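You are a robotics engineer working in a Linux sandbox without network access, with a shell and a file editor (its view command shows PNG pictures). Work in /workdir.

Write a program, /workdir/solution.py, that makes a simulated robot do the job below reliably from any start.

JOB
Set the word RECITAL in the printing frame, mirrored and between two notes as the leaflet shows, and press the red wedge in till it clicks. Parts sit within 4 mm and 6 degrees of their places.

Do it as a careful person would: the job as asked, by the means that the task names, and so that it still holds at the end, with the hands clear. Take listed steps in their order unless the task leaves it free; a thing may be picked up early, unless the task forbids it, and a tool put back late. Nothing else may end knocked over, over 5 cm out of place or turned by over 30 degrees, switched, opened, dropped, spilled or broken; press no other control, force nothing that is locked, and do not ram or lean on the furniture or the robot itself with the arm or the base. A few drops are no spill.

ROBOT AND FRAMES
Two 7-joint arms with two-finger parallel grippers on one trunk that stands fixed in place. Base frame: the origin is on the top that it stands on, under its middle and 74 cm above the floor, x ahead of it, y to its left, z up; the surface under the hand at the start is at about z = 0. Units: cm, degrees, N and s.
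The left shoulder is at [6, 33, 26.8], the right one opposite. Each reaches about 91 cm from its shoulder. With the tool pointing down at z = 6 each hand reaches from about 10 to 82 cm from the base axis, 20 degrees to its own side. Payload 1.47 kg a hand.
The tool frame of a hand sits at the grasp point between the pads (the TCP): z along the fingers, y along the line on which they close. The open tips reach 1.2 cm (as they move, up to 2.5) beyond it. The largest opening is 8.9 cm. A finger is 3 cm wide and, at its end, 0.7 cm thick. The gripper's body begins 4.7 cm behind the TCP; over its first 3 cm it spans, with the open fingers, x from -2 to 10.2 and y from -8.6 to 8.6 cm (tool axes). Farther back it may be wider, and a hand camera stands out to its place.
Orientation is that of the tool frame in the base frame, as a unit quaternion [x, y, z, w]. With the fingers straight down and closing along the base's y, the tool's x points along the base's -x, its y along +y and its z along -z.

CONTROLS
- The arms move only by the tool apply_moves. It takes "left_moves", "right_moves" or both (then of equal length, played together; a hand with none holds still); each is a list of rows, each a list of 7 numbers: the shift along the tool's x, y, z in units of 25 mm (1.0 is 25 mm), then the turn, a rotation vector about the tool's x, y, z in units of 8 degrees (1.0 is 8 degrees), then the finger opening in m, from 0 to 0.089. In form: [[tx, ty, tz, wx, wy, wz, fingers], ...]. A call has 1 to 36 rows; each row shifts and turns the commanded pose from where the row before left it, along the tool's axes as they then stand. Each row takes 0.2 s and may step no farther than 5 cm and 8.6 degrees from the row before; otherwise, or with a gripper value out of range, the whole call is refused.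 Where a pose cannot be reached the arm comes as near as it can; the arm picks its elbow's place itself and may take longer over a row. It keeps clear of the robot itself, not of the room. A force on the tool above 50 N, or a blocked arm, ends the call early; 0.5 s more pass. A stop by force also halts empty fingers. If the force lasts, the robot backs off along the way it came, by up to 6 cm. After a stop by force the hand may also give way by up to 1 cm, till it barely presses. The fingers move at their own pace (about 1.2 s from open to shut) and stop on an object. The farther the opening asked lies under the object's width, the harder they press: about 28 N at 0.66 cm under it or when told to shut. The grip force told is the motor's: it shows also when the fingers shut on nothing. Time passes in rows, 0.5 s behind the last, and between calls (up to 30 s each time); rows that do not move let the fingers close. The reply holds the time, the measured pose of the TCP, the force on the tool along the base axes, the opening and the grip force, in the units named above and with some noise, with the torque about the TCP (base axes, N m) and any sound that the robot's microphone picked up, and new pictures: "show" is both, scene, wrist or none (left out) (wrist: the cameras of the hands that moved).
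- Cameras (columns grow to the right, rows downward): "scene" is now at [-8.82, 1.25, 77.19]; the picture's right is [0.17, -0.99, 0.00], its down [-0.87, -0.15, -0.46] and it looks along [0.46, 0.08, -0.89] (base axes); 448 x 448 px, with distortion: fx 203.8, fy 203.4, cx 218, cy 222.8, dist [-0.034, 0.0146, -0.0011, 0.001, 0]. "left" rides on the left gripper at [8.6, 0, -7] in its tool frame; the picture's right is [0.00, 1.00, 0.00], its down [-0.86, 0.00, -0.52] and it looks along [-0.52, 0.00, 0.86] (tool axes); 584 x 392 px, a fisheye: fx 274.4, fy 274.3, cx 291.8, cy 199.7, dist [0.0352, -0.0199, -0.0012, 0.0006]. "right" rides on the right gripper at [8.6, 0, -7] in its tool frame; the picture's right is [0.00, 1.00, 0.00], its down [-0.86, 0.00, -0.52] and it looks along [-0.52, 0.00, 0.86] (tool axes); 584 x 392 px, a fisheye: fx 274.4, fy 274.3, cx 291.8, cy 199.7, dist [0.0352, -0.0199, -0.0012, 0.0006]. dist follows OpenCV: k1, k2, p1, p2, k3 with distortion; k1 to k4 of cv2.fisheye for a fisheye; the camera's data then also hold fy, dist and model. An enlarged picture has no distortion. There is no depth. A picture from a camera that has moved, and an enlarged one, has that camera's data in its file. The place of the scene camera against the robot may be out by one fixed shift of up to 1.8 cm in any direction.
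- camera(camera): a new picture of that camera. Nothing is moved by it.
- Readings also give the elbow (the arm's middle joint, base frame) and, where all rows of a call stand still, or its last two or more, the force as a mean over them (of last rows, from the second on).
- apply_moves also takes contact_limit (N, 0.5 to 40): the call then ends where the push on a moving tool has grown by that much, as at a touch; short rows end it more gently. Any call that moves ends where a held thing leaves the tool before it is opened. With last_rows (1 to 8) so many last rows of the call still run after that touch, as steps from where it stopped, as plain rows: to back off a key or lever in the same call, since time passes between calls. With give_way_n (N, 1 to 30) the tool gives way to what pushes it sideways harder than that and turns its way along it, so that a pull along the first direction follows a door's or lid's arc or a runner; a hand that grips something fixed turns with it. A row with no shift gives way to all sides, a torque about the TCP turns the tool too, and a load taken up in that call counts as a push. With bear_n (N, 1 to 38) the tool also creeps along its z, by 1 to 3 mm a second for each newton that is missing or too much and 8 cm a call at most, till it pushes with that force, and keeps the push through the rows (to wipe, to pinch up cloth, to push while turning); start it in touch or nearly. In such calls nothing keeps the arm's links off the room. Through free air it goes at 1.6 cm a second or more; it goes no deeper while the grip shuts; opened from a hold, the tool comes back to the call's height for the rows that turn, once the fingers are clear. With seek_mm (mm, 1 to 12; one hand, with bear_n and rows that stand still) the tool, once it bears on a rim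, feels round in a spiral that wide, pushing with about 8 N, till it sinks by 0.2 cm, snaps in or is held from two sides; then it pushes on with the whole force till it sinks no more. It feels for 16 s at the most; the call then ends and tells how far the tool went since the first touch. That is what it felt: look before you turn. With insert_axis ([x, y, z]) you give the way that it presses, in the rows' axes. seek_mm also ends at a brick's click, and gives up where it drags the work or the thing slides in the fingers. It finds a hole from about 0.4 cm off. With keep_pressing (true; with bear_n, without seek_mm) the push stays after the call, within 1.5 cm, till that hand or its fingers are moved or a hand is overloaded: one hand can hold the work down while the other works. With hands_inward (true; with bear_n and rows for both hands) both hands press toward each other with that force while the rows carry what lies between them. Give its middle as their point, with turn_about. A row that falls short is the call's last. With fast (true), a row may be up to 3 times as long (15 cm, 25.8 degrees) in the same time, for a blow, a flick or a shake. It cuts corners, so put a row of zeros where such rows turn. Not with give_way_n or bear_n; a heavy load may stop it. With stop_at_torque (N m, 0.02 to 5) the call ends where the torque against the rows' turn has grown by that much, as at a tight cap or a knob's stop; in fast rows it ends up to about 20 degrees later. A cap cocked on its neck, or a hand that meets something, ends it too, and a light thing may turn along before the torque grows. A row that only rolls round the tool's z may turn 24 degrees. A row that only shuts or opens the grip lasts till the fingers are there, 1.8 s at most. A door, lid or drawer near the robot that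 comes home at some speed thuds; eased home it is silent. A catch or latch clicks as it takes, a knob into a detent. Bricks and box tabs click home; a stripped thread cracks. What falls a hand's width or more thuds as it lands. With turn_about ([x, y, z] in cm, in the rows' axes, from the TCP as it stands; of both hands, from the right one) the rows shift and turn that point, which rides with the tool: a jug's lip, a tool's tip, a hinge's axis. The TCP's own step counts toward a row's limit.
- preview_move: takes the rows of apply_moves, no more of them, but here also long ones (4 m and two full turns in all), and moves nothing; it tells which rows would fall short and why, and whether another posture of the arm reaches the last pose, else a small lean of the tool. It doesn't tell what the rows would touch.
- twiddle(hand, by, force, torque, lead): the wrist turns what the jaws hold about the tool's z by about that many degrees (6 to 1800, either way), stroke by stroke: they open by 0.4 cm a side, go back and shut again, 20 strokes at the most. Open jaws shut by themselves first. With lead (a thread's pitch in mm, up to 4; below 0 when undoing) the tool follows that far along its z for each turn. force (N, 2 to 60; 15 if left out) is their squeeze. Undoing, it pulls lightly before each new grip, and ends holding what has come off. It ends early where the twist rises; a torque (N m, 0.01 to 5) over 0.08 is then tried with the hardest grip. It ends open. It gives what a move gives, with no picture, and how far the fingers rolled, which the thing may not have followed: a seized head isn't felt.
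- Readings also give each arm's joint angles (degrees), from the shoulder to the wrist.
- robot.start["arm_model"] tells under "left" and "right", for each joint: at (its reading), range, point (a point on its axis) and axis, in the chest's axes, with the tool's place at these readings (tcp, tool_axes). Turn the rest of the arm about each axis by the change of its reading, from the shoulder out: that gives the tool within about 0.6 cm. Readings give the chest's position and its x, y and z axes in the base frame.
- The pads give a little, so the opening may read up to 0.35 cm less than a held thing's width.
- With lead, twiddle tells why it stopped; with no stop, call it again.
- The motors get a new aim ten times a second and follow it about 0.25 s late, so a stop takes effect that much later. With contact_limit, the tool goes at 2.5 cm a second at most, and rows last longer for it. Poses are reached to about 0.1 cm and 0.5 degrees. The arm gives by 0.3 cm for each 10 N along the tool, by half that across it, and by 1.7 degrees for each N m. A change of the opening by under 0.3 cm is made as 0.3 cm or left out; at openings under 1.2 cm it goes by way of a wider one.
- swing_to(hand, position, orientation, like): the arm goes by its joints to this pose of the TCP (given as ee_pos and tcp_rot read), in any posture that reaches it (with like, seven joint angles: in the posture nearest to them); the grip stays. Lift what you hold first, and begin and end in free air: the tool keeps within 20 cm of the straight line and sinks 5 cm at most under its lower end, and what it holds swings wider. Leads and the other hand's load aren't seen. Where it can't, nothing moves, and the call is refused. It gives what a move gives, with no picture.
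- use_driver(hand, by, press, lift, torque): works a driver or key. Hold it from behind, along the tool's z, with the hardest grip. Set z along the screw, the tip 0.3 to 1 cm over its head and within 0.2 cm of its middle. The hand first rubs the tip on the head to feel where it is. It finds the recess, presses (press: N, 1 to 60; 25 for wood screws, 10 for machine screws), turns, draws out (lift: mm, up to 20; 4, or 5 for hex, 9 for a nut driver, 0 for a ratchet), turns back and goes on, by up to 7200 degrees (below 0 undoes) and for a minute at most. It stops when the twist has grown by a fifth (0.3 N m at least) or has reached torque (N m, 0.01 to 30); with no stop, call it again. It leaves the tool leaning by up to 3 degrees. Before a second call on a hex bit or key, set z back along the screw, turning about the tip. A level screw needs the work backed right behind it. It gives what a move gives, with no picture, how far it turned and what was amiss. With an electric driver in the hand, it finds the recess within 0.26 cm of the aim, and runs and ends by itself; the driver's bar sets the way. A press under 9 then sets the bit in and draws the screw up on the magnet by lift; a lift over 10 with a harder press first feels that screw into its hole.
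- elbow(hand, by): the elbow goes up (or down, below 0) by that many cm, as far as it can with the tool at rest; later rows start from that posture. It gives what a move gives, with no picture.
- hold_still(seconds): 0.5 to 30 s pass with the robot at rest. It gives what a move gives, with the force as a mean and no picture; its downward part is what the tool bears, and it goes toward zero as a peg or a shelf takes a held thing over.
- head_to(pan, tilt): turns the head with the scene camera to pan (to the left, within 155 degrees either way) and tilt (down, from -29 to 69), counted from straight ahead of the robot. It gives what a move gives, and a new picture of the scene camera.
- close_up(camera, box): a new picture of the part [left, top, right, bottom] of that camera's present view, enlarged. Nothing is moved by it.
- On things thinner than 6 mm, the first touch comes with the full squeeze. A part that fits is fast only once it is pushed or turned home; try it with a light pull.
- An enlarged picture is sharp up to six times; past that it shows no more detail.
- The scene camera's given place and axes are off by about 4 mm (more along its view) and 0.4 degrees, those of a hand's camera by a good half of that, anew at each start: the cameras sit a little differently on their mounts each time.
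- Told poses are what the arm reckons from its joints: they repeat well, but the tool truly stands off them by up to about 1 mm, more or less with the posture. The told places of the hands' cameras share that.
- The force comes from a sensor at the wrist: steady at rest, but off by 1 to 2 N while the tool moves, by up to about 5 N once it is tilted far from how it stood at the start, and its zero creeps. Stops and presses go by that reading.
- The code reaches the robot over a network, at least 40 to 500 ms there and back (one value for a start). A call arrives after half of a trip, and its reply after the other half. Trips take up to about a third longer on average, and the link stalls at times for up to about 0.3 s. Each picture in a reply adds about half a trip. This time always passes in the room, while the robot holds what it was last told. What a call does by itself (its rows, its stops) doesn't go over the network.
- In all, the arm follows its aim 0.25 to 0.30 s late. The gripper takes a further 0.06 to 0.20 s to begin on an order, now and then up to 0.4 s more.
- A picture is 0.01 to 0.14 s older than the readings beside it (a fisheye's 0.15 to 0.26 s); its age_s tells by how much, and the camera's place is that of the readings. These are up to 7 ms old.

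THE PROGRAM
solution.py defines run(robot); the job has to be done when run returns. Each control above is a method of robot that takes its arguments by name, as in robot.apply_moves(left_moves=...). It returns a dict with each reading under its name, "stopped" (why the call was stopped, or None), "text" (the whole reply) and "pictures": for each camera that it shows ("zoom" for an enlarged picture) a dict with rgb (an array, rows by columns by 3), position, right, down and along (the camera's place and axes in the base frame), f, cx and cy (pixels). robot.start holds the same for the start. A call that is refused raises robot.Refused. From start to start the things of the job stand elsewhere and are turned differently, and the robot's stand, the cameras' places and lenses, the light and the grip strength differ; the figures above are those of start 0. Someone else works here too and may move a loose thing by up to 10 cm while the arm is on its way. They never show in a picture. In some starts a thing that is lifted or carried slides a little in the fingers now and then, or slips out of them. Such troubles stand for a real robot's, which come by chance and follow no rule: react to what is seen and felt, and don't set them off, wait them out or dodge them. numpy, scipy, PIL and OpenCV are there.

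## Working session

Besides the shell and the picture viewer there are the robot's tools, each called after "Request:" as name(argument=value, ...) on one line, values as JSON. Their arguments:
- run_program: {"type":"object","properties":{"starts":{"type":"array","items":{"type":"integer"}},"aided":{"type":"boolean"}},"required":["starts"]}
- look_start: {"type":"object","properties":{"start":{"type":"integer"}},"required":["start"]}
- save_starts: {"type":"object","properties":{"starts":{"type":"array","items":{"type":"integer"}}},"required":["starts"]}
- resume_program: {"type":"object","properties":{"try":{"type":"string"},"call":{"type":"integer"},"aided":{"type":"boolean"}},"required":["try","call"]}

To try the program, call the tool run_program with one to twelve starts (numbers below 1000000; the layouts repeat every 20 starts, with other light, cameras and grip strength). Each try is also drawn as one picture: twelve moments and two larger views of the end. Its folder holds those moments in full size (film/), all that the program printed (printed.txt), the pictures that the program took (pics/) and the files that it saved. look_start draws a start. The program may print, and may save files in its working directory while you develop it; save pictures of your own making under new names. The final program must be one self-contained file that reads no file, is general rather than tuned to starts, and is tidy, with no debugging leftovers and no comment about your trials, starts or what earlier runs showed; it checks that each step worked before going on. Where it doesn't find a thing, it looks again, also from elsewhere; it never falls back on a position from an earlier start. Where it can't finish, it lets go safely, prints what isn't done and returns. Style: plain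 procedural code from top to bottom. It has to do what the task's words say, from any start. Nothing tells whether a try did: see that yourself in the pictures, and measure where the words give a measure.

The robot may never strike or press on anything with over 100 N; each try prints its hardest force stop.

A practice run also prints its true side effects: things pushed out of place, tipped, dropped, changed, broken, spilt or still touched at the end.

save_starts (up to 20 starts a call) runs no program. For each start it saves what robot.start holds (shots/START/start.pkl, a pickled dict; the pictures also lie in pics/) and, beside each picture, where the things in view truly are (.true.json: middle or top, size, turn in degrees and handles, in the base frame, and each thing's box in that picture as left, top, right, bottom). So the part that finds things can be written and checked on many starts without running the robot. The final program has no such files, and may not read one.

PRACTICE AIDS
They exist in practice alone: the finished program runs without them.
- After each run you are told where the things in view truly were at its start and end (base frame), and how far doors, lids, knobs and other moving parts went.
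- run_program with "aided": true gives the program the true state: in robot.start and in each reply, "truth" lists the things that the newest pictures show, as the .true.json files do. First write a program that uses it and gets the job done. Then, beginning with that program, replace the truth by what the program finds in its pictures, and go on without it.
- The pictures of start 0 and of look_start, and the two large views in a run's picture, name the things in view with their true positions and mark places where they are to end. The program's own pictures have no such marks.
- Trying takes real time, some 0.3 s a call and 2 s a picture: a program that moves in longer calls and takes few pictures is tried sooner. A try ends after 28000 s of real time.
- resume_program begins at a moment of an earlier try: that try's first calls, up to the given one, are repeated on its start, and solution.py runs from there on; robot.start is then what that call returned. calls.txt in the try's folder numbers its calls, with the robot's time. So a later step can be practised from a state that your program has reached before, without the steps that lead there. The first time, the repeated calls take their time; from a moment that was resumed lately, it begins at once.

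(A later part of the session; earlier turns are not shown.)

```bash
cd /workdir && wc -l dev/p*.py && cat dev/build.sh && cat dev/p1_base.py dev/p2_arm.py
```

```text
  193 dev/p1_base.py
  183 dev/p2_arm.py
  272 dev/p3_fit.py
  104 dev/p4_move.py
  309 dev/p5_see.py
  191 dev/p6_plan.py
  338 dev/p7_job.py
 1590 total
#!/bin/bash
# build.sh | build.sh dev | build.sh dev RUN N
cd /workdir
cat dev/p[0-9]_*.py > solution.py
if [ "$1" = dev ]; then
cat dev/hook.py >> solution.py
if [ -n "$2" ]; then
python3 - $2 $3 "${4:-*}" >> solution.py <<'P'
import sys,glob,pickle,base64
d=glob.glob('/workdir/runs/%03d_start%s'%(int(sys.argv[1]),sys.argv[3]))[0]
e=[e for e in pickle.load(open(d+'/log.pkl','rb')) if e['n']==int(sys.argv[2])][0]
print('import base64 as _b64')
print('def get_ready():')
print('    vars(W).update(_pickle.loads(_b64.b64decode(%r)))'%base64.b64encode(e['state']).decode())
print('    _N[0] = %d'%(e['n']-1))
print('    return True')
P
fi
fi
python3 -c "import ast;ast.parse(open('solution.py').read())" && wc -l solution.py
"""Sets RECITAL in the printing frame, mirrored and between two notes, and presses the wedge home.

Lengths are in cm, angles in degrees. A pose is a pair (place, rotation matrix) in the base frame.
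"""
import itertools
import re
from types import SimpleNamespace

import cv2
import numpy as np
from scipy.linalg import block_diag
from scipy.optimize import least_squares
from scipy.spatial.distance import cdist
from scipy.spatial.transform import Rotation

# ---------------------------------------------------------------- the parts

# The leaflet's steps. They fill the slot from left to right, with the frame's label in front.
STEPS = ['note', 'L', 'A', 'T', 'I', 'C', 'E', 'R', 'note', 'wedge']

# A part's axes are those of the frame when it is set: x to the right, y to the back, z up.
WIDTH = {'note': 1.7, 'L': 2.0, 'A': 2.8, 'T': 2.6, 'I': 1.2, 'C': 2.3, 'E': 2.2, 'R': 2.4, 'F': 1.8}
SIZE = {kind: np.array([width, 3.4, 2.0]) for kind, width in WIDTH.items()}
SIZE['wedge'] = np.array([1.6, 3.2, 3.4])
RELIEF = 0.3

# Outlines of the raised faces as x, y pairs in tenths of a millimetre; a second outline is a hole.
GLYPHS = {
    'note': [[-19, 145, -19, 132, -63, 56, -65, -7, -51, -7, -44, 42, -19, 72, -17, -100, -8, -122, 4, -135,
              22, -145, 46, -142, 59, -129, 65, -112, 63, -92, 56, -74, 42, -57, 24, -47, 1, -46, 1, 145]],
    'L': [[81, 145, 42, 145, 42, -99, -81, -99, -81, -145, 81, -145]],
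    'A': [[-33, 145, -118, -145, -61, -145, -44, -87, 44, -87, 61, -145, 118, -145, 33, 145],
          [0, 64, 32, -43, -32, -43]],
    'T': [[-110, 145, -110, 98, -28, 98, -28, -145, 28, -145, 28, 98, 110, 98, 110, 145]],
    'I': [[-25, 145, -25, -145, 25, -145, 25, 145]],
    'C': [[-35, 145, -71, 127, -94, 99, -60, 71, -42, 90, -14, 100, 11, 91, 33, 60, 46, 0, 33, -60, 11, -91,
           -14, -100, -42, -90, -60, -71, -94, -99, -71, -127, -35, -145, 8, -145, 43, -125, 74, -84, 88, -45,
           94, 0, 88, 45, 74, 84, 43, 125, 8, 145]],
    'E': [[-88, 145, -88, 100, 44, 100, 44, 27, -56, 27, -56, -19, 44, -19, 44, -100, -88, -100, -88, -145,
           88, -145, 88, 145]],
    'R': [[-43, 137, -75, 113, -94, 76, -97, 48, -88, 19, -75, -1, -44, -26, -102, -145, -46, -145, 12, -33,
           50, -33, 50, -145, 101, -145, 101, 145, -8, 145],
          [-38, 82, -12, 98, 49, 99, 49, 15, -1, 14, -28, 22, -43, 38, -47, 60]],
    'F': [[-72, 145, -72, 100, 36, 100, 36, 27, -46, 27, -46, -19, 36, -19, 36, -145, 72, -145, 72, 145]],
    'wedge': [],
}

FRAME_HALF = np.array([11.55, 3.43])
FRAME_TOP = 1.6
SLOT_HALF = np.array([10.35, 1.73])
SLOT_Y = 0.5
SLOT_FLOOR = 0.73
LABEL_Y = -2.4
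LABEL_HALF = np.array([3.05, 0.7])
BOARD_HALF = np.array([11.0, 9.5])
BOARD_TOP = 0.6
LEAFLET_HALF_WIDTH = 21.0
LEAFLET_FOOT = -9.9
LEAFLET_LEAN = np.radians(30)
LEAFLET_HEIGHT = 26.5

UP = np.array([0.0, 0.0, 1.0])
SIDE = {'left': 1, 'right': -1}

W = SimpleNamespace()  # what is known about the robot and the table


class Trouble(Exception):
    """A step did not work and has to be tried anew."""


class Failure(Exception):
    """The job cannot be finished."""


# ---------------------------------------------------------------- geometry

def turn(axis, degrees):
    """Rotation matrices about a coordinate axis."""
    angle = np.radians(np.asarray(degrees, float))
    i, j = (axis + 1) % 3, (axis + 2) % 3
    R = np.zeros(angle.shape + (3, 3))
    R[..., axis, axis] = 1
    R[..., i, i] = R[..., j, j] = np.cos(angle)
    R[..., j, i] = np.sin(angle)
    R[..., i, j] = -np.sin(angle)
    return R


def spin(vector):
    """The rotation matrix of a rotation vector in radians."""
    return cv2.Rodrigues(np.asarray(vector, float))[0]


def turn_between(R0, R1):
    """The rotation vector in degrees that leads from R0 to R1, in the axes of R0."""
    return np.degrees(Rotation.from_matrix(R0.T @ R1).as_rotvec())


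def norm(vectors):
    return np.linalg.norm(vectors, axis=-1)


def unit(vector):
    return vector / norm(vector)


def wrap(degrees):
    return (degrees + 180) % 360 - 180


def heading_of(vector):
    return np.degrees(np.arctan2(vector[1], vector[0]))


def lattice(*axes):
    """All combinations of the given coordinates, one to a row."""
    return np.stack(np.meshgrid(*axes, indexing='ij'), -1).reshape(-1, len(axes)).astype(float)


def corners(half):
    return lattice(*[(-1, 1)] * len(half)) * half


def down(heading, tilt=0.0):
    """The tool pointing down with its camera toward heading; tilt raises the camera's side."""
    return turn(2, heading) @ turn(0, 180) @ turn(1, tilt)


def body_points(kind):
    """The corners of a part's body. The wedge gets thinner toward its foot."""
    x, y, z = SIZE[kind] / 2
    rings = [(x, z), (x, 0.6 - z), (x - 0.3, -z)] if kind == 'wedge' else [(x, z), (x, -z)]
    return np.vstack([lattice((-half, half), (-y, y), [height]) for half, height in rings])


BODY = {kind: body_points(kind) for kind in SIZE}
ROUNDED = {kind: np.vstack([points - 0.025 * np.sign(points) * (1 - keep) for keep in np.eye(3)])
           for kind, points in BODY.items()}
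FACE = {kind: [np.column_stack([np.reshape(line, (-1, 2)) / 100, np.full(len(line) // 2, SIZE[kind][2] / 2 + RELIEF)])
               for line in lines] for kind, lines in GLYPHS.items()}
OUTLINE = {kind: np.vstack([BODY[kind]] + FACE[kind]) for kind in SIZE}

# The six ways in which a part can rest, and how many quarter turns each is from upright.
RESTS = [np.eye(3), turn(1, 90), turn(1, -90), turn(0, 90), turn(0, -90), turn(1, 180)]
TURNS_NEEDED = [0, 1, 1, 1, 1, 2]


def make_part(kind, place, R):
    return SimpleNamespace(kind=kind, place=np.array(place, float), R=R, sure=False, lead=0.0, in_row=False)


def forget(part):
    W.loose = [other for other in W.loose if other is not part]


def lowest(kind, R):
    """How far the part reaches below its middle."""
    return -(OUTLINE[kind] @ R[2]).min()


def rest_of(R):
    """Which of RESTS is nearest to the orientation R."""
    return int(np.argmax([R[2] @ rest[2] for rest in RESTS]))


def lean_of(R):
    return np.degrees(np.arccos(min(1.0, R[2] @ RESTS[rest_of(R)][2])))


def levelled(R):
    """R with its lean taken out."""
    rest = RESTS[rest_of(R)]
    flat = R @ rest.T
    return turn(2, np.degrees(np.arctan2(flat[1, 0] - flat[0, 1], flat[0, 0] + flat[1, 1]))) @ rest


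def to_world(thing, points):
    return thing.place + np.asarray(points, float) @ thing.R.T


def to_local(thing, points):
    return (points - thing.place) @ thing.R


def flat_thing(x, y, heading):
    return SimpleNamespace(place=np.array([x, y, 0.0]), R=turn(2, heading))


def outside_by(thing, half, points):
    """How far points lie outside a rectangle on the table; below 0 inside."""
    return (abs(to_local(thing, points)[..., :2]) - half).max(-1)


# ---------------------------------------------------------------- the arms and the room around them

# The joints' ranges as far as they are used: the elbow stays up and the wrist is never flipped over.
JOINT_LOW = np.array([-140, -90, -110, -3, -120, 12, -175])
JOINT_HIGH = np.array([140, 118, 110, 181, 120, 178, 175])
UPPER_ARM = np.array([5.25, 0, 29.3])
FOREARM = np.array([-7.75, 0, 34.25])
WRIST_TO_TCP = np.array([-7.6, 0, 24.7])
SHOULDER = {hand: np.array([6, 33 * side, 26.8]) for hand, side in SIDE.items()}
JOINT_SIGNS = {hand: np.array([-side, 1, -side, 1, -side, 1, -side]) for hand, side in SIDE.items()}
PARKED = np.array([0, -35, 0, 110, 0, 100, 0.0])
PAD_HALF_WIDTH = 1.5
CRUISE = 4.6  # the hand and what it holds stay above this height on their way

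# Balls (x, y, z, radius) that fill the hand, in its own axes, and the robot's post and arm columns.
HAND_BALLS = np.array([[0, 0, 3, 3], [0, 2.8, -1, 2], [0, -2.8, -1, 2], [0, 5.2, -5, 2.3], [0, -5.2, -5, 2.3],
                       [0, 2, -7.5, 3.3], [0, -2, -7.5, 3.3], [-4, 0, -10, 2.3], [9.2, 0, -8.5, 2.8],
                       [5.5, 0, -11, 2.3], [0, 0, -13.5, 5], [0, 0, -19, 5], [0, 0, -25, 5.5]])
TRUNK_BALLS = np.array([[0, 0, 3, 5], [0, 0, 8, 5], [1.5, 0, 13, 5.5]]
                       + [[-2 - 0.11 * rise, 0, 12 + rise, 4] for rise in range(6, 66, 6)]
                       + [[6, y, z, 5.6] for y in (33, -33) for z in (1, 5, 9, 13, 17, 21)])


def forward(hand, joints):
    """The tool's pose for joint angles (or rows of them), and the centres of the balls that fill the arm."""
    q = np.moveaxis(joints * JOINT_SIGNS[hand], -1, 0)
    upper = turn(2, q[0]) @ turn(1, q[1]) @ turn(2, q[2])
    fore = upper @ turn(1, q[3])
    last = fore @ turn(2, q[4]) @ turn(1, q[5])
    elbow = SHOULDER[hand] + upper @ UPPER_ARM
    wrist = elbow + fore @ FOREARM
    place, R = wrist + last @ WRIST_TO_TCP, last @ turn(2, q[6] + 180)
    balls = ([SHOULDER[hand] + turn(2, q[0]) @ [0, -4 * SIDE[hand], 0]]
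             + [SHOULDER[hand] + share * (elbow - SHOULDER[hand]) for share in (0, 0.33, 0.67, 1)]
             + [elbow + share * (wrist - elbow) for share in (0.25, 0.5, 0.75, 1)]
             + [place + R @ ball[:3] for ball in HAND_BALLS])
    return place, R, np.stack(balls, -2)


RADII = np.concatenate([[6, 6, 6, 6, 7, 5.5, 5.5, 5, 5.5], HAND_BALLS[:, 3]])
FIRST_HAND_BALL = 9


def inverse(hand, place, R):
    """Joint angles that give a pose of the tool, for all angles of the last joint."""
    q7 = np.arange(-168, 169, 3.0)
    last = R @ turn(2, 180 - q7)
    reach = place - last @ WRIST_TO_TCP - SHOULDER[hand]
    upper, fore = norm(UPPER_ARM), norm(FOREARM)
    in_last = np.einsum('nij,ni->nj', last, reach)
    with np.errstate(invalid='ignore'):
        q4 = np.degrees(np.arccos((norm(reach) ** 2 - upper ** 2 - fore ** 2) / (2 * upper * fore))
                        + np.arctan2(UPPER_ARM[0], UPPER_ARM[2]) - np.arctan2(FOREARM[0], FOREARM[2]))
        in_fore = turn(1, -q4) @ UPPER_ARM + FOREARM
        swing = np.arccos(in_fore[:, 2] / np.hypot(in_last[:, 0], in_last[:, 2]))
    found = []
    for sign in (1, -1):
        q6 = np.degrees(sign * swing - np.arctan2(in_last[:, 0], in_last[:, 2]))
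        between = np.einsum('nij,nj->ni', turn(1, q6), in_last)
        q5 = np.degrees(np.arctan2(0, in_fore[:, 0]) - np.arctan2(between[:, 1], between[:, 0]))
        M = last @ turn(1, -q6) @ turn(2, -q5) @ turn(1, -q4)
        for s in (1, -1):
            first = np.degrees([np.arctan2(s * M[:, 1, 2], s * M[:, 0, 2]), s * np.arccos(np.clip(M[:, 2, 2], -1, 1)),
                                np.arctan2(s * M[:, 2, 1], -s * M[:, 2, 0])])
            found.append(np.column_stack([*first, q4, wrap(q5), wrap(q6), q7]))
    joints = np.vstack(found) * JOINT_SIGNS[hand]
    return joints[((joints > JOINT_LOW + 5) & (joints < JOINT_HIGH - 5)).all(1)]


def leaflet_gap(points):
    """How far points are from the leaflet, which leans back on a stand."""
    u, v, z = np.moveaxis(to_local(W.leaflet, points), -1, 0)
    from_face = (LEAFLET_FOOT - v) * np.cos(LEAFLET_LEAN) + z * np.sin(LEAFLET_LEAN)
    return np.maximum.reduce([abs(u) - LEAFLET_HALF_WIDTH, from_face, z - LEAFLET_HEIGHT])


def clearance(hand, joints, at_work=False):
    """For rows of joint angles: the least gap to the robot, the furniture and the things. The other arm is parked.

    The room of a hand that is at work on the table is left to table_gap.
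    """
    balls = forward(hand, joints)[2]
    other = 'left' if hand == 'right' else 'right'
    fixed = np.vstack([TRUNK_BALLS, np.column_stack([forward(other, PARKED)[2], RADII + 2])])
    gaps = (cdist(balls[:, 4:].reshape(-1, 3), fixed[:, :3]) - fixed[:, 3]).min(1).reshape(len(balls), -1) - RADII[4:]
    own = norm(balls[:, FIRST_HAND_BALL:, None] - balls[:, None, :5]) - RADII[FIRST_HAND_BALL:, None] - RADII[:5]
    x, y, z = np.moveaxis(balls, -1, 0)
    room = np.minimum(x + 28, 68 - abs(y - W.middle))
    if W.leaflet:
        behind = np.maximum(W.leaflet.place[0] - x, z - 19)
        room = np.minimum.reduce([room, leaflet_gap(balls) - 0.3, behind])
    if at_work:
        room[:, FIRST_HAND_BALL:-3] = np.inf
    else:
        room[:, 4:] = np.minimum(room[:, 4:], z[:, 4:] - (CRUISE if W.leaflet else LEAFLET_HEIGHT + 3))
    return np.minimum.reduce([gaps.min(1), own.min((1, 2)), (room - RADII).min(1)])


def strain(joints):
    """How awkward postures are."""
    off_easy = (joints - [0, 0, 0, 125, 0, 70, 0]) / [90, 80, 50, 90, 100, 90, 250]
    near_limit = np.maximum(0, 1 - np.minimum(joints - JOINT_LOW, JOINT_HIGH - joints) / 20)
    return (off_easy ** 2).sum(-1) + 2 * (near_limit ** 2).sum(-1)


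def postures(hand, place, R, at_work=False):
    """The usable joint angles for a pose, and what each costs."""
    joints = inverse(hand, place, R)
    for refused_hand, refused in W.refused:
        joints = joints[(abs(joints - refused).max(1) > 12) | (refused_hand != hand)]
    if not len(joints):
        return joints, np.zeros(0)
    gaps = clearance(hand, joints, at_work)
    return joints[gaps > 0], (strain(joints) + np.maximum(0, 2 - gaps))[gaps > 0]


def find_route(hand, start, goal, roundabout):
    """Postures through which the arm gets from start to goal in straight joint moves, or None."""
    leeway = min(0, clearance(hand, np.array([start, goal])).min()) - 0.1

    def is_clear(route):
        return all(clearance(hand, np.linspace(a, b, int(abs(b - a).max() / 3) + 2)).min() > leeway
                   for a, b in zip([start] + route, route))

    def length(route):
        return norm(np.diff([start] + route, axis=0) * [1, 1, 1, 1, 0.5, 0.5, 0.2]).sum()

    lift = np.array([0, -1.0, 0, -0.5, 0, 0.5, 0])
    routes = [[goal]] + [[(start + goal) / 2 + by * lift, goal] for by in (5, 12, 24)]
    routes += [[start + by * lift, goal + by * lift, goal] for by in (5, 12, 24)] + [[PARKED, goal]]
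    chance = np.random.default_rng(len(W.refused))
    for spread in (0, 10, 20, 35, 50, 60)[2 * roundabout:]:
        if spread:
            routes = []
        for _ in range(12 * spread):
            vias = start + (goal - start) * chance.uniform([[0], [0.6]], [[0.4], [1]]) + chance.normal(0, spread, (2, 7))
            routes.append([*vias, goal])
        routes = [[np.clip(via, JOINT_LOW + 8, JOINT_HIGH - 8) for via in route[:-1]] + [goal] for route in routes]
        for route in sorted(routes, key=length):
            if clearance(hand, np.array(route)).min() > leeway and is_clear(route):
                return route
    return None


def fingertip(opening):
    """How far the fingertips reach beyond the TCP."""
    return np.sqrt(5.5 ** 2 - (opening / 2 - 0.9) ** 2) - 2.98


def hand_points(opening):
    """Points on the parts of the hand that come near the table, in the tool's axes."""
    across = np.linspace(-PAD_HALF_WIDTH, PAD_HALF_WIDTH, 9)
    finger = np.vstack([lattice(across, opening / 2 + np.array(ys), fingertip(opening) - np.array(zs))
                        for ys, zs in (([0, 0.35, 0.7], [0, 0.4, 0.8]), ([0, 0.65, 1.3], [1.2, 2, 3]), ([1.8], [4, 5]))])
    half = np.vstack([finger, lattice([-1.5, 0, 1.5], [5.5, 6.4, 7.3], [-4.5, -6]),
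                      lattice([-2.2, 2.2], range(6), [-4.5]), lattice([-3, 3], range(6), [-7, -9, -11]),
                      lattice([-4.5, 4.5], range(6), [-13, -15, -17]), lattice([-5.7], range(3), [-8, -9.3, -10.6, -11.8]),
                      lattice([7, 8.5, 10], [0, 1.2, 2.4], [-6.4]), lattice([11.2], [0, 1.2, 2.4], [-7.5, -8.5, -10])])
    return np.vstack([half, half * [1, -1, 1]])


def box_gap(thing, middle, half, points):
    """How far points are from a box that is given in a thing's axes."""
    beyond = abs(to_local(thing, points) - middle) - half
    return norm(np.maximum(beyond, 0)) + np.minimum(beyond.max(-1), 0)


def table_gap(points, apart_from=None):
    """How far points are from the table and all that lies on it."""
    gaps = [points[:, 2], leaflet_gap(points) - 0.7]
    gaps += [box_gap(board, 0, [*BOARD_HALF, BOARD_TOP], points) for board in W.boards]
    in_slot = box_gap(W.frame, [0, SLOT_Y, SLOT_FLOOR + 5], [*SLOT_HALF, 5], points)
    gaps.append(np.maximum(box_gap(W.frame, 0, [*FRAME_HALF, FRAME_TOP], points), -in_slot))
    for part in known_parts():
        if part is not apart_from:
            doubt = 0 if part.in_row else 0.25
            gaps.append(box_gap(part, RELIEF / 2 * UP, (SIZE[part.kind] + RELIEF * UP) / 2, points) - doubt)
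    return np.min(gaps, axis=0)


def known_parts():
    return W.loose + W.row
```

```bash
cd /workdir && cat dev/p3_fit.py dev/p4_move.py
```

```text
# ---------------------------------------------------------------- pictures

def project(picture, points):
    """The pixels at which points show."""
    v = (points - picture.place) @ picture.axes.T
    if picture.fisheye is None:
        return v[..., :2] / np.maximum(v[..., 2:], 1e-3) * picture.f + picture.centre
    radius = np.hypot(v[..., :1], v[..., 1:2]) + 1e-9
    angle = np.minimum(np.arctan2(radius, v[..., 2:]), 1.5)
    bent = angle * np.polyval([*picture.fisheye[::-1], 1], angle ** 2)
    return v[..., :2] / radius * bent * picture.f + picture.centre


def sample(picture, layer, points, outside=0.0):
    """The values of one of a picture's layers at a 2-d array of points."""
    pixels = np.clip(project(picture, points), -1e4, 1e4).astype(np.float32)
    return cv2.remap(layer, pixels, None, cv2.INTER_LINEAR, borderValue=outside)


def in_picture(picture, points, border=2):
    pixels = project(picture, points)
    return ((pixels > border) & (pixels < np.array(picture.rgb.shape[1::-1]) - 1 - border)).all(-1)


def white_balance(rgb):
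    """Gains that make the table grey."""
    pixels = rgb.reshape(-1, 3).astype(np.float32)
    light = pixels.mean(1)
    pale = (np.ptp(pixels, axis=1) < 0.25 * light) & (light > np.median(light)) & (pixels.max(1) < 250)
    colour = np.median(pixels[pale], axis=0) if pale.sum() > 500 else np.ones(3, np.float32)
    return colour.mean() / colour


def add_layers(picture, gains):
    """Tells for each pixel, from 0 to 1, how much it looks like wood or the wedge; and how light and unlike blue."""
    r, g, b = cv2.split(cv2.GaussianBlur((picture.rgb * gains).astype(np.float32), (0, 0), 0.7))
    brightness = np.minimum(r + b + 0.6 * cv2.GaussianBlur(r + b, (0, 0), 3) + 12, 420)
    redness = np.minimum(r - 2 * g + b, 2 * (r - b))
    edge = np.maximum(0.07 * brightness, 0.5 * cv2.dilate(redness, np.ones((5, 5))))
    picture.red = np.clip(1.5 * redness / edge - 1, 0, 1)
    picture.wood = np.clip(((r - b) / brightness - 0.055) / 0.055, 0, 1) * np.clip((g - b) / (abs(r - b) + 4) * 10 - 1.4, 0, 1)
    picture.light = r
    picture.unblue = 2.5 * r - 1.5 * b


# ---------------------------------------------------------------- fitting a part's model to a picture

def window(picture, place, scale, width):
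    """A small pinhole view from the picture's camera, centred on place, with scale pixels to the cm."""
    along = unit(place - picture.place)
    right = unit(np.cross(picture.axes[1], along))
    size = 2 * int(scale * width / 2)
    view = SimpleNamespace(place=picture.place, axes=np.array([right, np.cross(along, right), along]), fisheye=None,
                           f=scale * norm(place - picture.place), centre=(size - 1) / 2, size=size, scale=scale)
    steps = (np.arange(size) - view.centre) / scale
    view.points = place + steps[None, :, None] * view.axes[0] + steps[:, None, None] * view.axes[1]
    return view


def paint(canvas, view, kind, place, R, body=255, face=0):
    """Draws a part: its body and the flanks of its glyph in one shade, the glyph's face in another."""
    def pixels(points):
        return np.rint(project(view, place + points @ R.T) * 16).astype(np.int32)

    hull = cv2.convexHull(pixels(ROUNDED[kind]))
    tops = [pixels(line) for line in FACE[kind]]
    for line, top in zip(FACE[kind], tops):
        foot = pixels(line - RELIEF * UP)
        for flank in np.stack([top, np.roll(top, 1, 0), np.roll(foot, 1, 0), foot], 1):
            cv2.fillConvexPoly(canvas, flank, body, shift=4)
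    cv2.fillConvexPoly(canvas, hull, body, shift=4)
    if tops and (view.place - place) @ R[:, 2] > SIZE[kind][2] / 2 + RELIEF:
        cv2.fillPoly(canvas, tops, face, shift=4)
    return canvas


def paint_hull(canvas, view, points, shade):
    points = points[(points - view.place) @ view.axes[2] > 3]
    if len(points) > 2:
        cv2.fillConvexPoly(canvas, cv2.convexHull(np.rint(project(view, points)).astype(np.int32)), shade)


def paint_label(canvas, view, shade):
    label = np.column_stack([corners(LABEL_HALF) + [0, LABEL_Y], np.full(4, FRAME_TOP)])
    paint_hull(canvas, view, to_world(W.frame, label), shade)


def paint_near_walls(canvas, view):
    """Marks those of the frame's walls that stand between the camera and the slot."""
    eye = to_local(W.frame, view.place)
    for axis, sign in ((0, 1), (0, -1), (1, 1), (1, -1)):
        inner = sign * SLOT_HALF[axis] + SLOT_Y * axis
        if sign * (eye[axis] - inner) > 0:
            spans = [np.linspace(-half, half, 9) for half in FRAME_HALF]
            spans[axis] = (inner, sign * FRAME_HALF[axis])
            paint_hull(canvas, view, to_world(W.frame, lattice(*spans, (0, FRAME_TOP))), 1)


def blank(view):
    return np.zeros((view.size, view.size), np.uint8)


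def soften(image, sigma):
    """Halves an image and blurs it by sigma pixels of the half."""
    half = cv2.resize(image, None, fx=0.5, fy=0.5, interpolation=cv2.INTER_AREA).astype(np.float32)
    return cv2.GaussianBlur(half, (0, 0), sigma)


def evidence(picture, place, red, others, scale, width=7.2):
    """A window with the colour seen in it, the other parts behind place, and which pixels count."""
    view = window(picture, place, scale, width)
    view.seen = sample(picture, picture.red if red else picture.wood, view.points)
    view.behind = blank(view)
    covered = blank(view)
    paint_label(view.behind, view, 255 * (not red))
    for other in sorted(others, key=lambda part: -norm(part.place - view.place)):
        offset = other.place - place
        if norm(view.axes[:2] @ offset) > width:
            continue
        if offset[2] > -1.5 and offset[:2] @ (view.place - place - offset / 2)[:2] > 0:
            paint(covered, view, other.kind, other.place, other.R, 1, 1)
        else:
            paint(view.behind, view, other.kind, other.place, other.R, 255 * ((other.kind == 'wedge') == red))
    if place[2] < 3 and ground(place[None])[0] == SLOT_FLOOR:
        paint_near_walls(covered, view)
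    view.counts = (in_picture(picture, view.points) & (covered == 0)).astype(np.float32)
    return view


def refine(view, part, sigma, rounds, shifts=None, turns=None, height_weight=0.0, anchor=None):
    """Shifts and turns a part, along and about the given axes or all, until its drawing matches the view.

    Where the view leaves it open, the part keeps its height, or stays near the pose of an anchor.
    Its error is then the area left unmatched, and its misfit the share of that on and around itself.
    """
    blur = sigma * view.scale / 2
    seen = soften(view.seen, blur)
    weight = soften(view.counts, blur) * 2 / view.scale
    height = part.place[2] - lowest(part.kind, part.R)
    if shifts is None:
        shifts = view.axes * [[1], [1], [0.5 * norm(part.place - view.place)]]
    steps = 0.65 * sigma * block_diag(shifts, view.axes if turns is None else turns)

    def moved(pose, change):
        return pose[0] + change[:3], spin(change[3:]) @ pose[1]

    def residual(pose):
        drawn = soften(paint(view.behind.copy(), view, part.kind, *pose), blur) / 255
        pulls = [height_weight * (pose[0][2] - lowest(part.kind, pose[1]) - height)]
        if anchor:
            pulls = np.append(0.4 * (pose[0] - anchor.place), 0.8 * (pose[1] - anchor.R))
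        return np.append((drawn - seen) * weight, pulls)

    pose = part.place, part.R
    now = residual(pose)
    for _ in range(rounds):
        slopes = np.array([residual(moved(pose, step)) - residual(moved(pose, -step)) for step in steps]) / 2
        normal = slopes @ slopes.T
        change = -np.linalg.solve(normal + (2e-4 * np.trace(normal) + 1e-9) * np.eye(len(steps)), slopes @ now)
        trials = [moved(pose, np.clip(change * gain, -5, 5) @ steps) for gain in (0.5, 1.0, 2.0)]
        results = [residual(trial) for trial in trials]
        best = int(np.argmin([result @ result for result in results]))
        gained = now @ now - results[best] @ results[best]
        if gained > 0:
            pose, now = trials[best], results[best]
        if gained < 0.004 * (now @ now):
            break
    fitted = make_part(part.kind, *pose)
    fitted.error = now @ now
    shape = paint(blank(view), view, part.kind, *pose, 255, 255)
    near = soften(shape, 0.05 * view.scale) > 10
    fitted.misfit = (now[:near.size][near.ravel()] ** 2).sum() / max((shape > 0).sum() / view.scale ** 2, 0.1)
    if not shape.any() or view.counts[shape > 0].mean() < 0.4:
        fitted.misfit = 1.0
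    return fitted


def first_guesses(picture, place, red, others):
    """Tries every kind of part, resting every way, around place; gives the likeliest."""
    view = evidence(picture, place, red, others, 16, 9.0)
    seen = soften(view.seen * view.counts * (view.behind == 0), 0.7)
    small = window(picture, place, 16, 5.5)
    level = np.mean(levels_near(place))
    guesses = []
    for kind in ['wedge'] if red else WIDTH:
        for rest in RESTS:
            scores = []
            for R in turn(2, np.arange(0, 360, 15)) @ rest:
                drawn = soften(paint(blank(small), small, kind, place, R), 0.7) / 255
                match = cv2.matchTemplate(seen, drawn, cv2.TM_CCORR)
                _, peak, _, at = cv2.minMaxLoc(match)
                scores.append((2 * peak - (drawn ** 2).sum(), R, (np.array(at) - (len(match) - 1) / 2) / 8))
            for i, (score, R, shift) in enumerate(scores):
                if score >= max(scores[i - 1][0], scores[(i + 1) % len(scores)][0]):
                    ray = place + shift @ view.axes[:2] - view.place
                    height = lowest(kind, R) + level
                    guesses.append((score, make_part(kind, view.place + ray * (height - view.place[2]) / ray[2], R)))
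    return [part for _, part in sorted(guesses, key=lambda guess: -guess[0])[:12]]


def same_pose(a, b, degrees):
    """Whether two orientations of a part agree. The I and the wedge look the same when turned round."""
    halves = (0, 180) if a.kind in ('I', 'wedge') else (0,)
    return a.kind == b.kind and min(norm(turn_between(a.R @ turn(2, half), b.R)) for half in halves) < degrees


def ground(points):
    """The heights of the table, a board or the frame at points."""
    heights = np.zeros(len(points))
    for board in W.boards:
        heights[outside_by(board, BOARD_HALF, points) < 0] = BOARD_TOP
    heights[outside_by(W.frame, FRAME_HALF, points) < 0] = FRAME_TOP
    heights[(abs(to_local(W.frame, points)[:, :2] - [0, SLOT_Y]) < SLOT_HALF).all(1)] = SLOT_FLOOR
    return heights


def levels_near(place):
    return np.unique(ground(place + lattice((-2, 0, 2), (-2, 0, 2), [0])))


def lowered(part, R, level, eye):
    """A part slid along the line of sight until it rests, with the orientation R, on a level."""
    ray = part.place - eye
    return make_part(part.kind, eye + ray * (level + lowest(part.kind, R) - eye[2]) / ray[2], R)


def is_borne(part, level):
    """Whether a part can lie flat on a level: that is under its middle, and nothing higher is under its body."""
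    under_middle = ground(part.place + lattice((-0.7, 0, 0.7), (-0.7, 0, 0.7), [0]))
    return level in under_middle and ground(to_world(part, 0.55 * BODY[part.kind])).max() <= level


def settle(view, part):
    """The part lying flat, unless it matches the view clearly better when it leans."""
    levels = levels_near(part.place)
    flats = [refine(view, lowered(part, levelled(part.R), level, view.place), 0.05, 5, np.eye(3)[:2], [UP])
             for level in levels]
    for flat, level in zip(flats, levels):
        flat.error += 0.2 * (not is_borne(flat, level))
    part.error += 0.3 if len(levels) == 1 or lean_of(part.R) < 6 else 0.04
    foot = part.place[2] - lowest(part.kind, part.R)
    level = min(levels, key=lambda z: abs(z - foot))
    if foot < level + 0.35:
        part.place = lowered(part, part.R, level, view.place).place
    return min(flats + [part], key=lambda fitted: fitted.error)


def recognise(picture, place, red, before=None):
    """The part that shows near place, or None. What was seen there before counts where the picture leaves doubt."""
    others = [part for part in known_parts() if part.in_row or norm(part.place - place) > 2]
    guesses = first_guesses(picture, place, red, others)
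    coarse = evidence(picture, guesses[0].place, red, others, 24)
    guesses = [refine(coarse, part, 0.13, 7, height_weight=0.5) for part in guesses]
    best = min(guesses, key=lambda part: part.error)
    twins = turn(0, [0, 90, 180, 270]) if red else turn(2, [0, 180] if rest_of(best.R) == 0 else [0])
    guesses += [refine(coarse, make_part(kind, best.place, best.R @ twin), 0.13, 5, height_weight=0.5)
                for kind in (['wedge'] if red else WIDTH) for twin in twins]
    guesses.sort(key=lambda part: part.error)
    if before:
        guesses.insert(1, refine(coarse, before, 0.13, 7, height_weight=0.5))
    distinct = [part for i, part in enumerate(guesses) if not any(same_pose(part, g, 25) for g in guesses[:i])]
    fine = evidence(picture, guesses[0].place, red, others, 64, 6.4)
    weight = (norm(place - picture.place) / 50) ** 2
    finalists = [settle(fine, refine(fine, part, 0.05, 8, height_weight=weight)) for part in distinct[:5]]
    for part in finalists:
        if before and same_pose(part, before, 20) and norm(part.place - before.place) < 1.2:
            part.error -= min(before.lead, 0.3) / 2
    best = min(finalists, key=lambda part: part.error)
    best.lead = min([part.error for part in finalists if not same_pose(part, best, 25)], default=9.0) - best.error
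    best.sure = best.misfit < 0.03 and best.lead > (0.1 if red else 0.2)
    return best if best.misfit < 0.06 else None

# ---------------------------------------------------------------- moving

def do(control, **arguments):
    """Calls one of the robot's controls, keeps its readings and listens for a click."""
    reply = getattr(W.robot, control)(**arguments)
    W.now.update(reply)
    W.clicked = W.clicked or bool(re.search('heard:.*(click|snap)', reply['text']))
    return reply


def tool(hand):
    return np.array(W.now[hand + '_ee_pos'], float), Rotation.from_quat(W.now[hand + '_tcp_rot']).as_matrix()


def joints_of(hand):
    return np.array(W.now[hand + '_joint angles'], float)


def rows_to(hand, place, R, step):
    """Rows that lead the tool straight to a pose, in steps of at most step."""
    start, R0 = tool(hand)
    rotation = turn_between(R0, R)
    count = int(max(norm(place - start) / step, norm(rotation) / 5)) + 1
    shifts = [(place - start) @ R0 @ spin(np.radians(rotation) * i / count) for i in range(count)]
    return [np.r_[shift / count / 2.5, rotation / count / 8, W.opening[hand] / 100].tolist() for shift in shifts]


def glide(hand, place, R, step=1.5, **options):
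    """Moves the tool straight to a pose; tells whether it got there."""
    rows = rows_to(hand, place, R, step)
    for first in range(0, len(rows), 36):
        if do('apply_moves', **{hand + '_moves': rows[first:first + 36]}, **options)['stopped']:
            return False
    return norm(tool(hand)[0] - place) < 0.3


def check_reach(hand, place, R):
    """Makes sure that the arm can glide from its present posture to a pose."""
    preview = do('preview_move', **{hand + '_moves': rows_to(hand, place, R, 1.5)})
    if 'every row is in reach' not in preview['text']:
        W.refused.append((hand, joints_of(hand)))
        raise Trouble('the arm does not get there from this posture')


def set_fingers(hand, opening):
    if abs(opening - W.opening[hand]) > 0.05:
        W.opening[hand] = opening
        do('apply_moves', **{hand + '_moves': [[0, 0, 0, 0, 0, 0, float(opening) / 100]]})


def rise(hand, height):
    """Takes the tool straight up, if it is below a height."""
    place, R = tool(hand)
    if place[2] < height - 0.5:
        glide(hand, np.array([*place[:2], height]), R)


def follow(hand, route):
    """Swings the arm through postures, in short stretches; tells whether the robot accepted them all."""
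    for via in route:
        start = joints_of(hand)
        count = int((abs(via - start) / [50, 50, 50, 50, 60, 60, 150]).max()) + 1
        for joints in np.linspace(start, via, count + 1)[1:]:
            place, R, _ = forward(hand, joints)
            try:
                reply = do('swing_to', hand=hand, position=place.tolist(), like=joints.tolist(),
                           orientation=Rotation.from_matrix(R).as_quat().tolist())
            except W.robot.Refused:
                W.refused.append((hand, joints))
                return False
            if reply['stopped']:
                raise Trouble('the arm was stopped on its way: ' + reply['stopped'])
    return True


def travel(hand, goal):
    """Takes an arm to a posture, after parking the other one."""
    if W.working not in (None, hand):
        park(W.working)
    W.working = hand
    for attempt in range(3):
        if abs(goal - joints_of(hand)).max() < 1:
            return
        route = find_route(hand, joints_of(hand), goal, attempt > 0)
        if route and follow(hand, route):
            do('hold_still', seconds=0.5)
            return
    W.refused.append((hand, goal))
    raise Trouble('the arm found no way')


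def park(hand):
    travel(hand, PARKED)
    W.working = None


def cheapest_posture(hand, place, R):
    """The cost and the joint angles of the best posture for a pose, or None."""
    joints, costs = postures(hand, place, R)
    if not len(joints):
        return None
    costs = costs + norm(joints - joints_of(hand)) / 200
    return costs.min(), joints[costs.argmin()]
```

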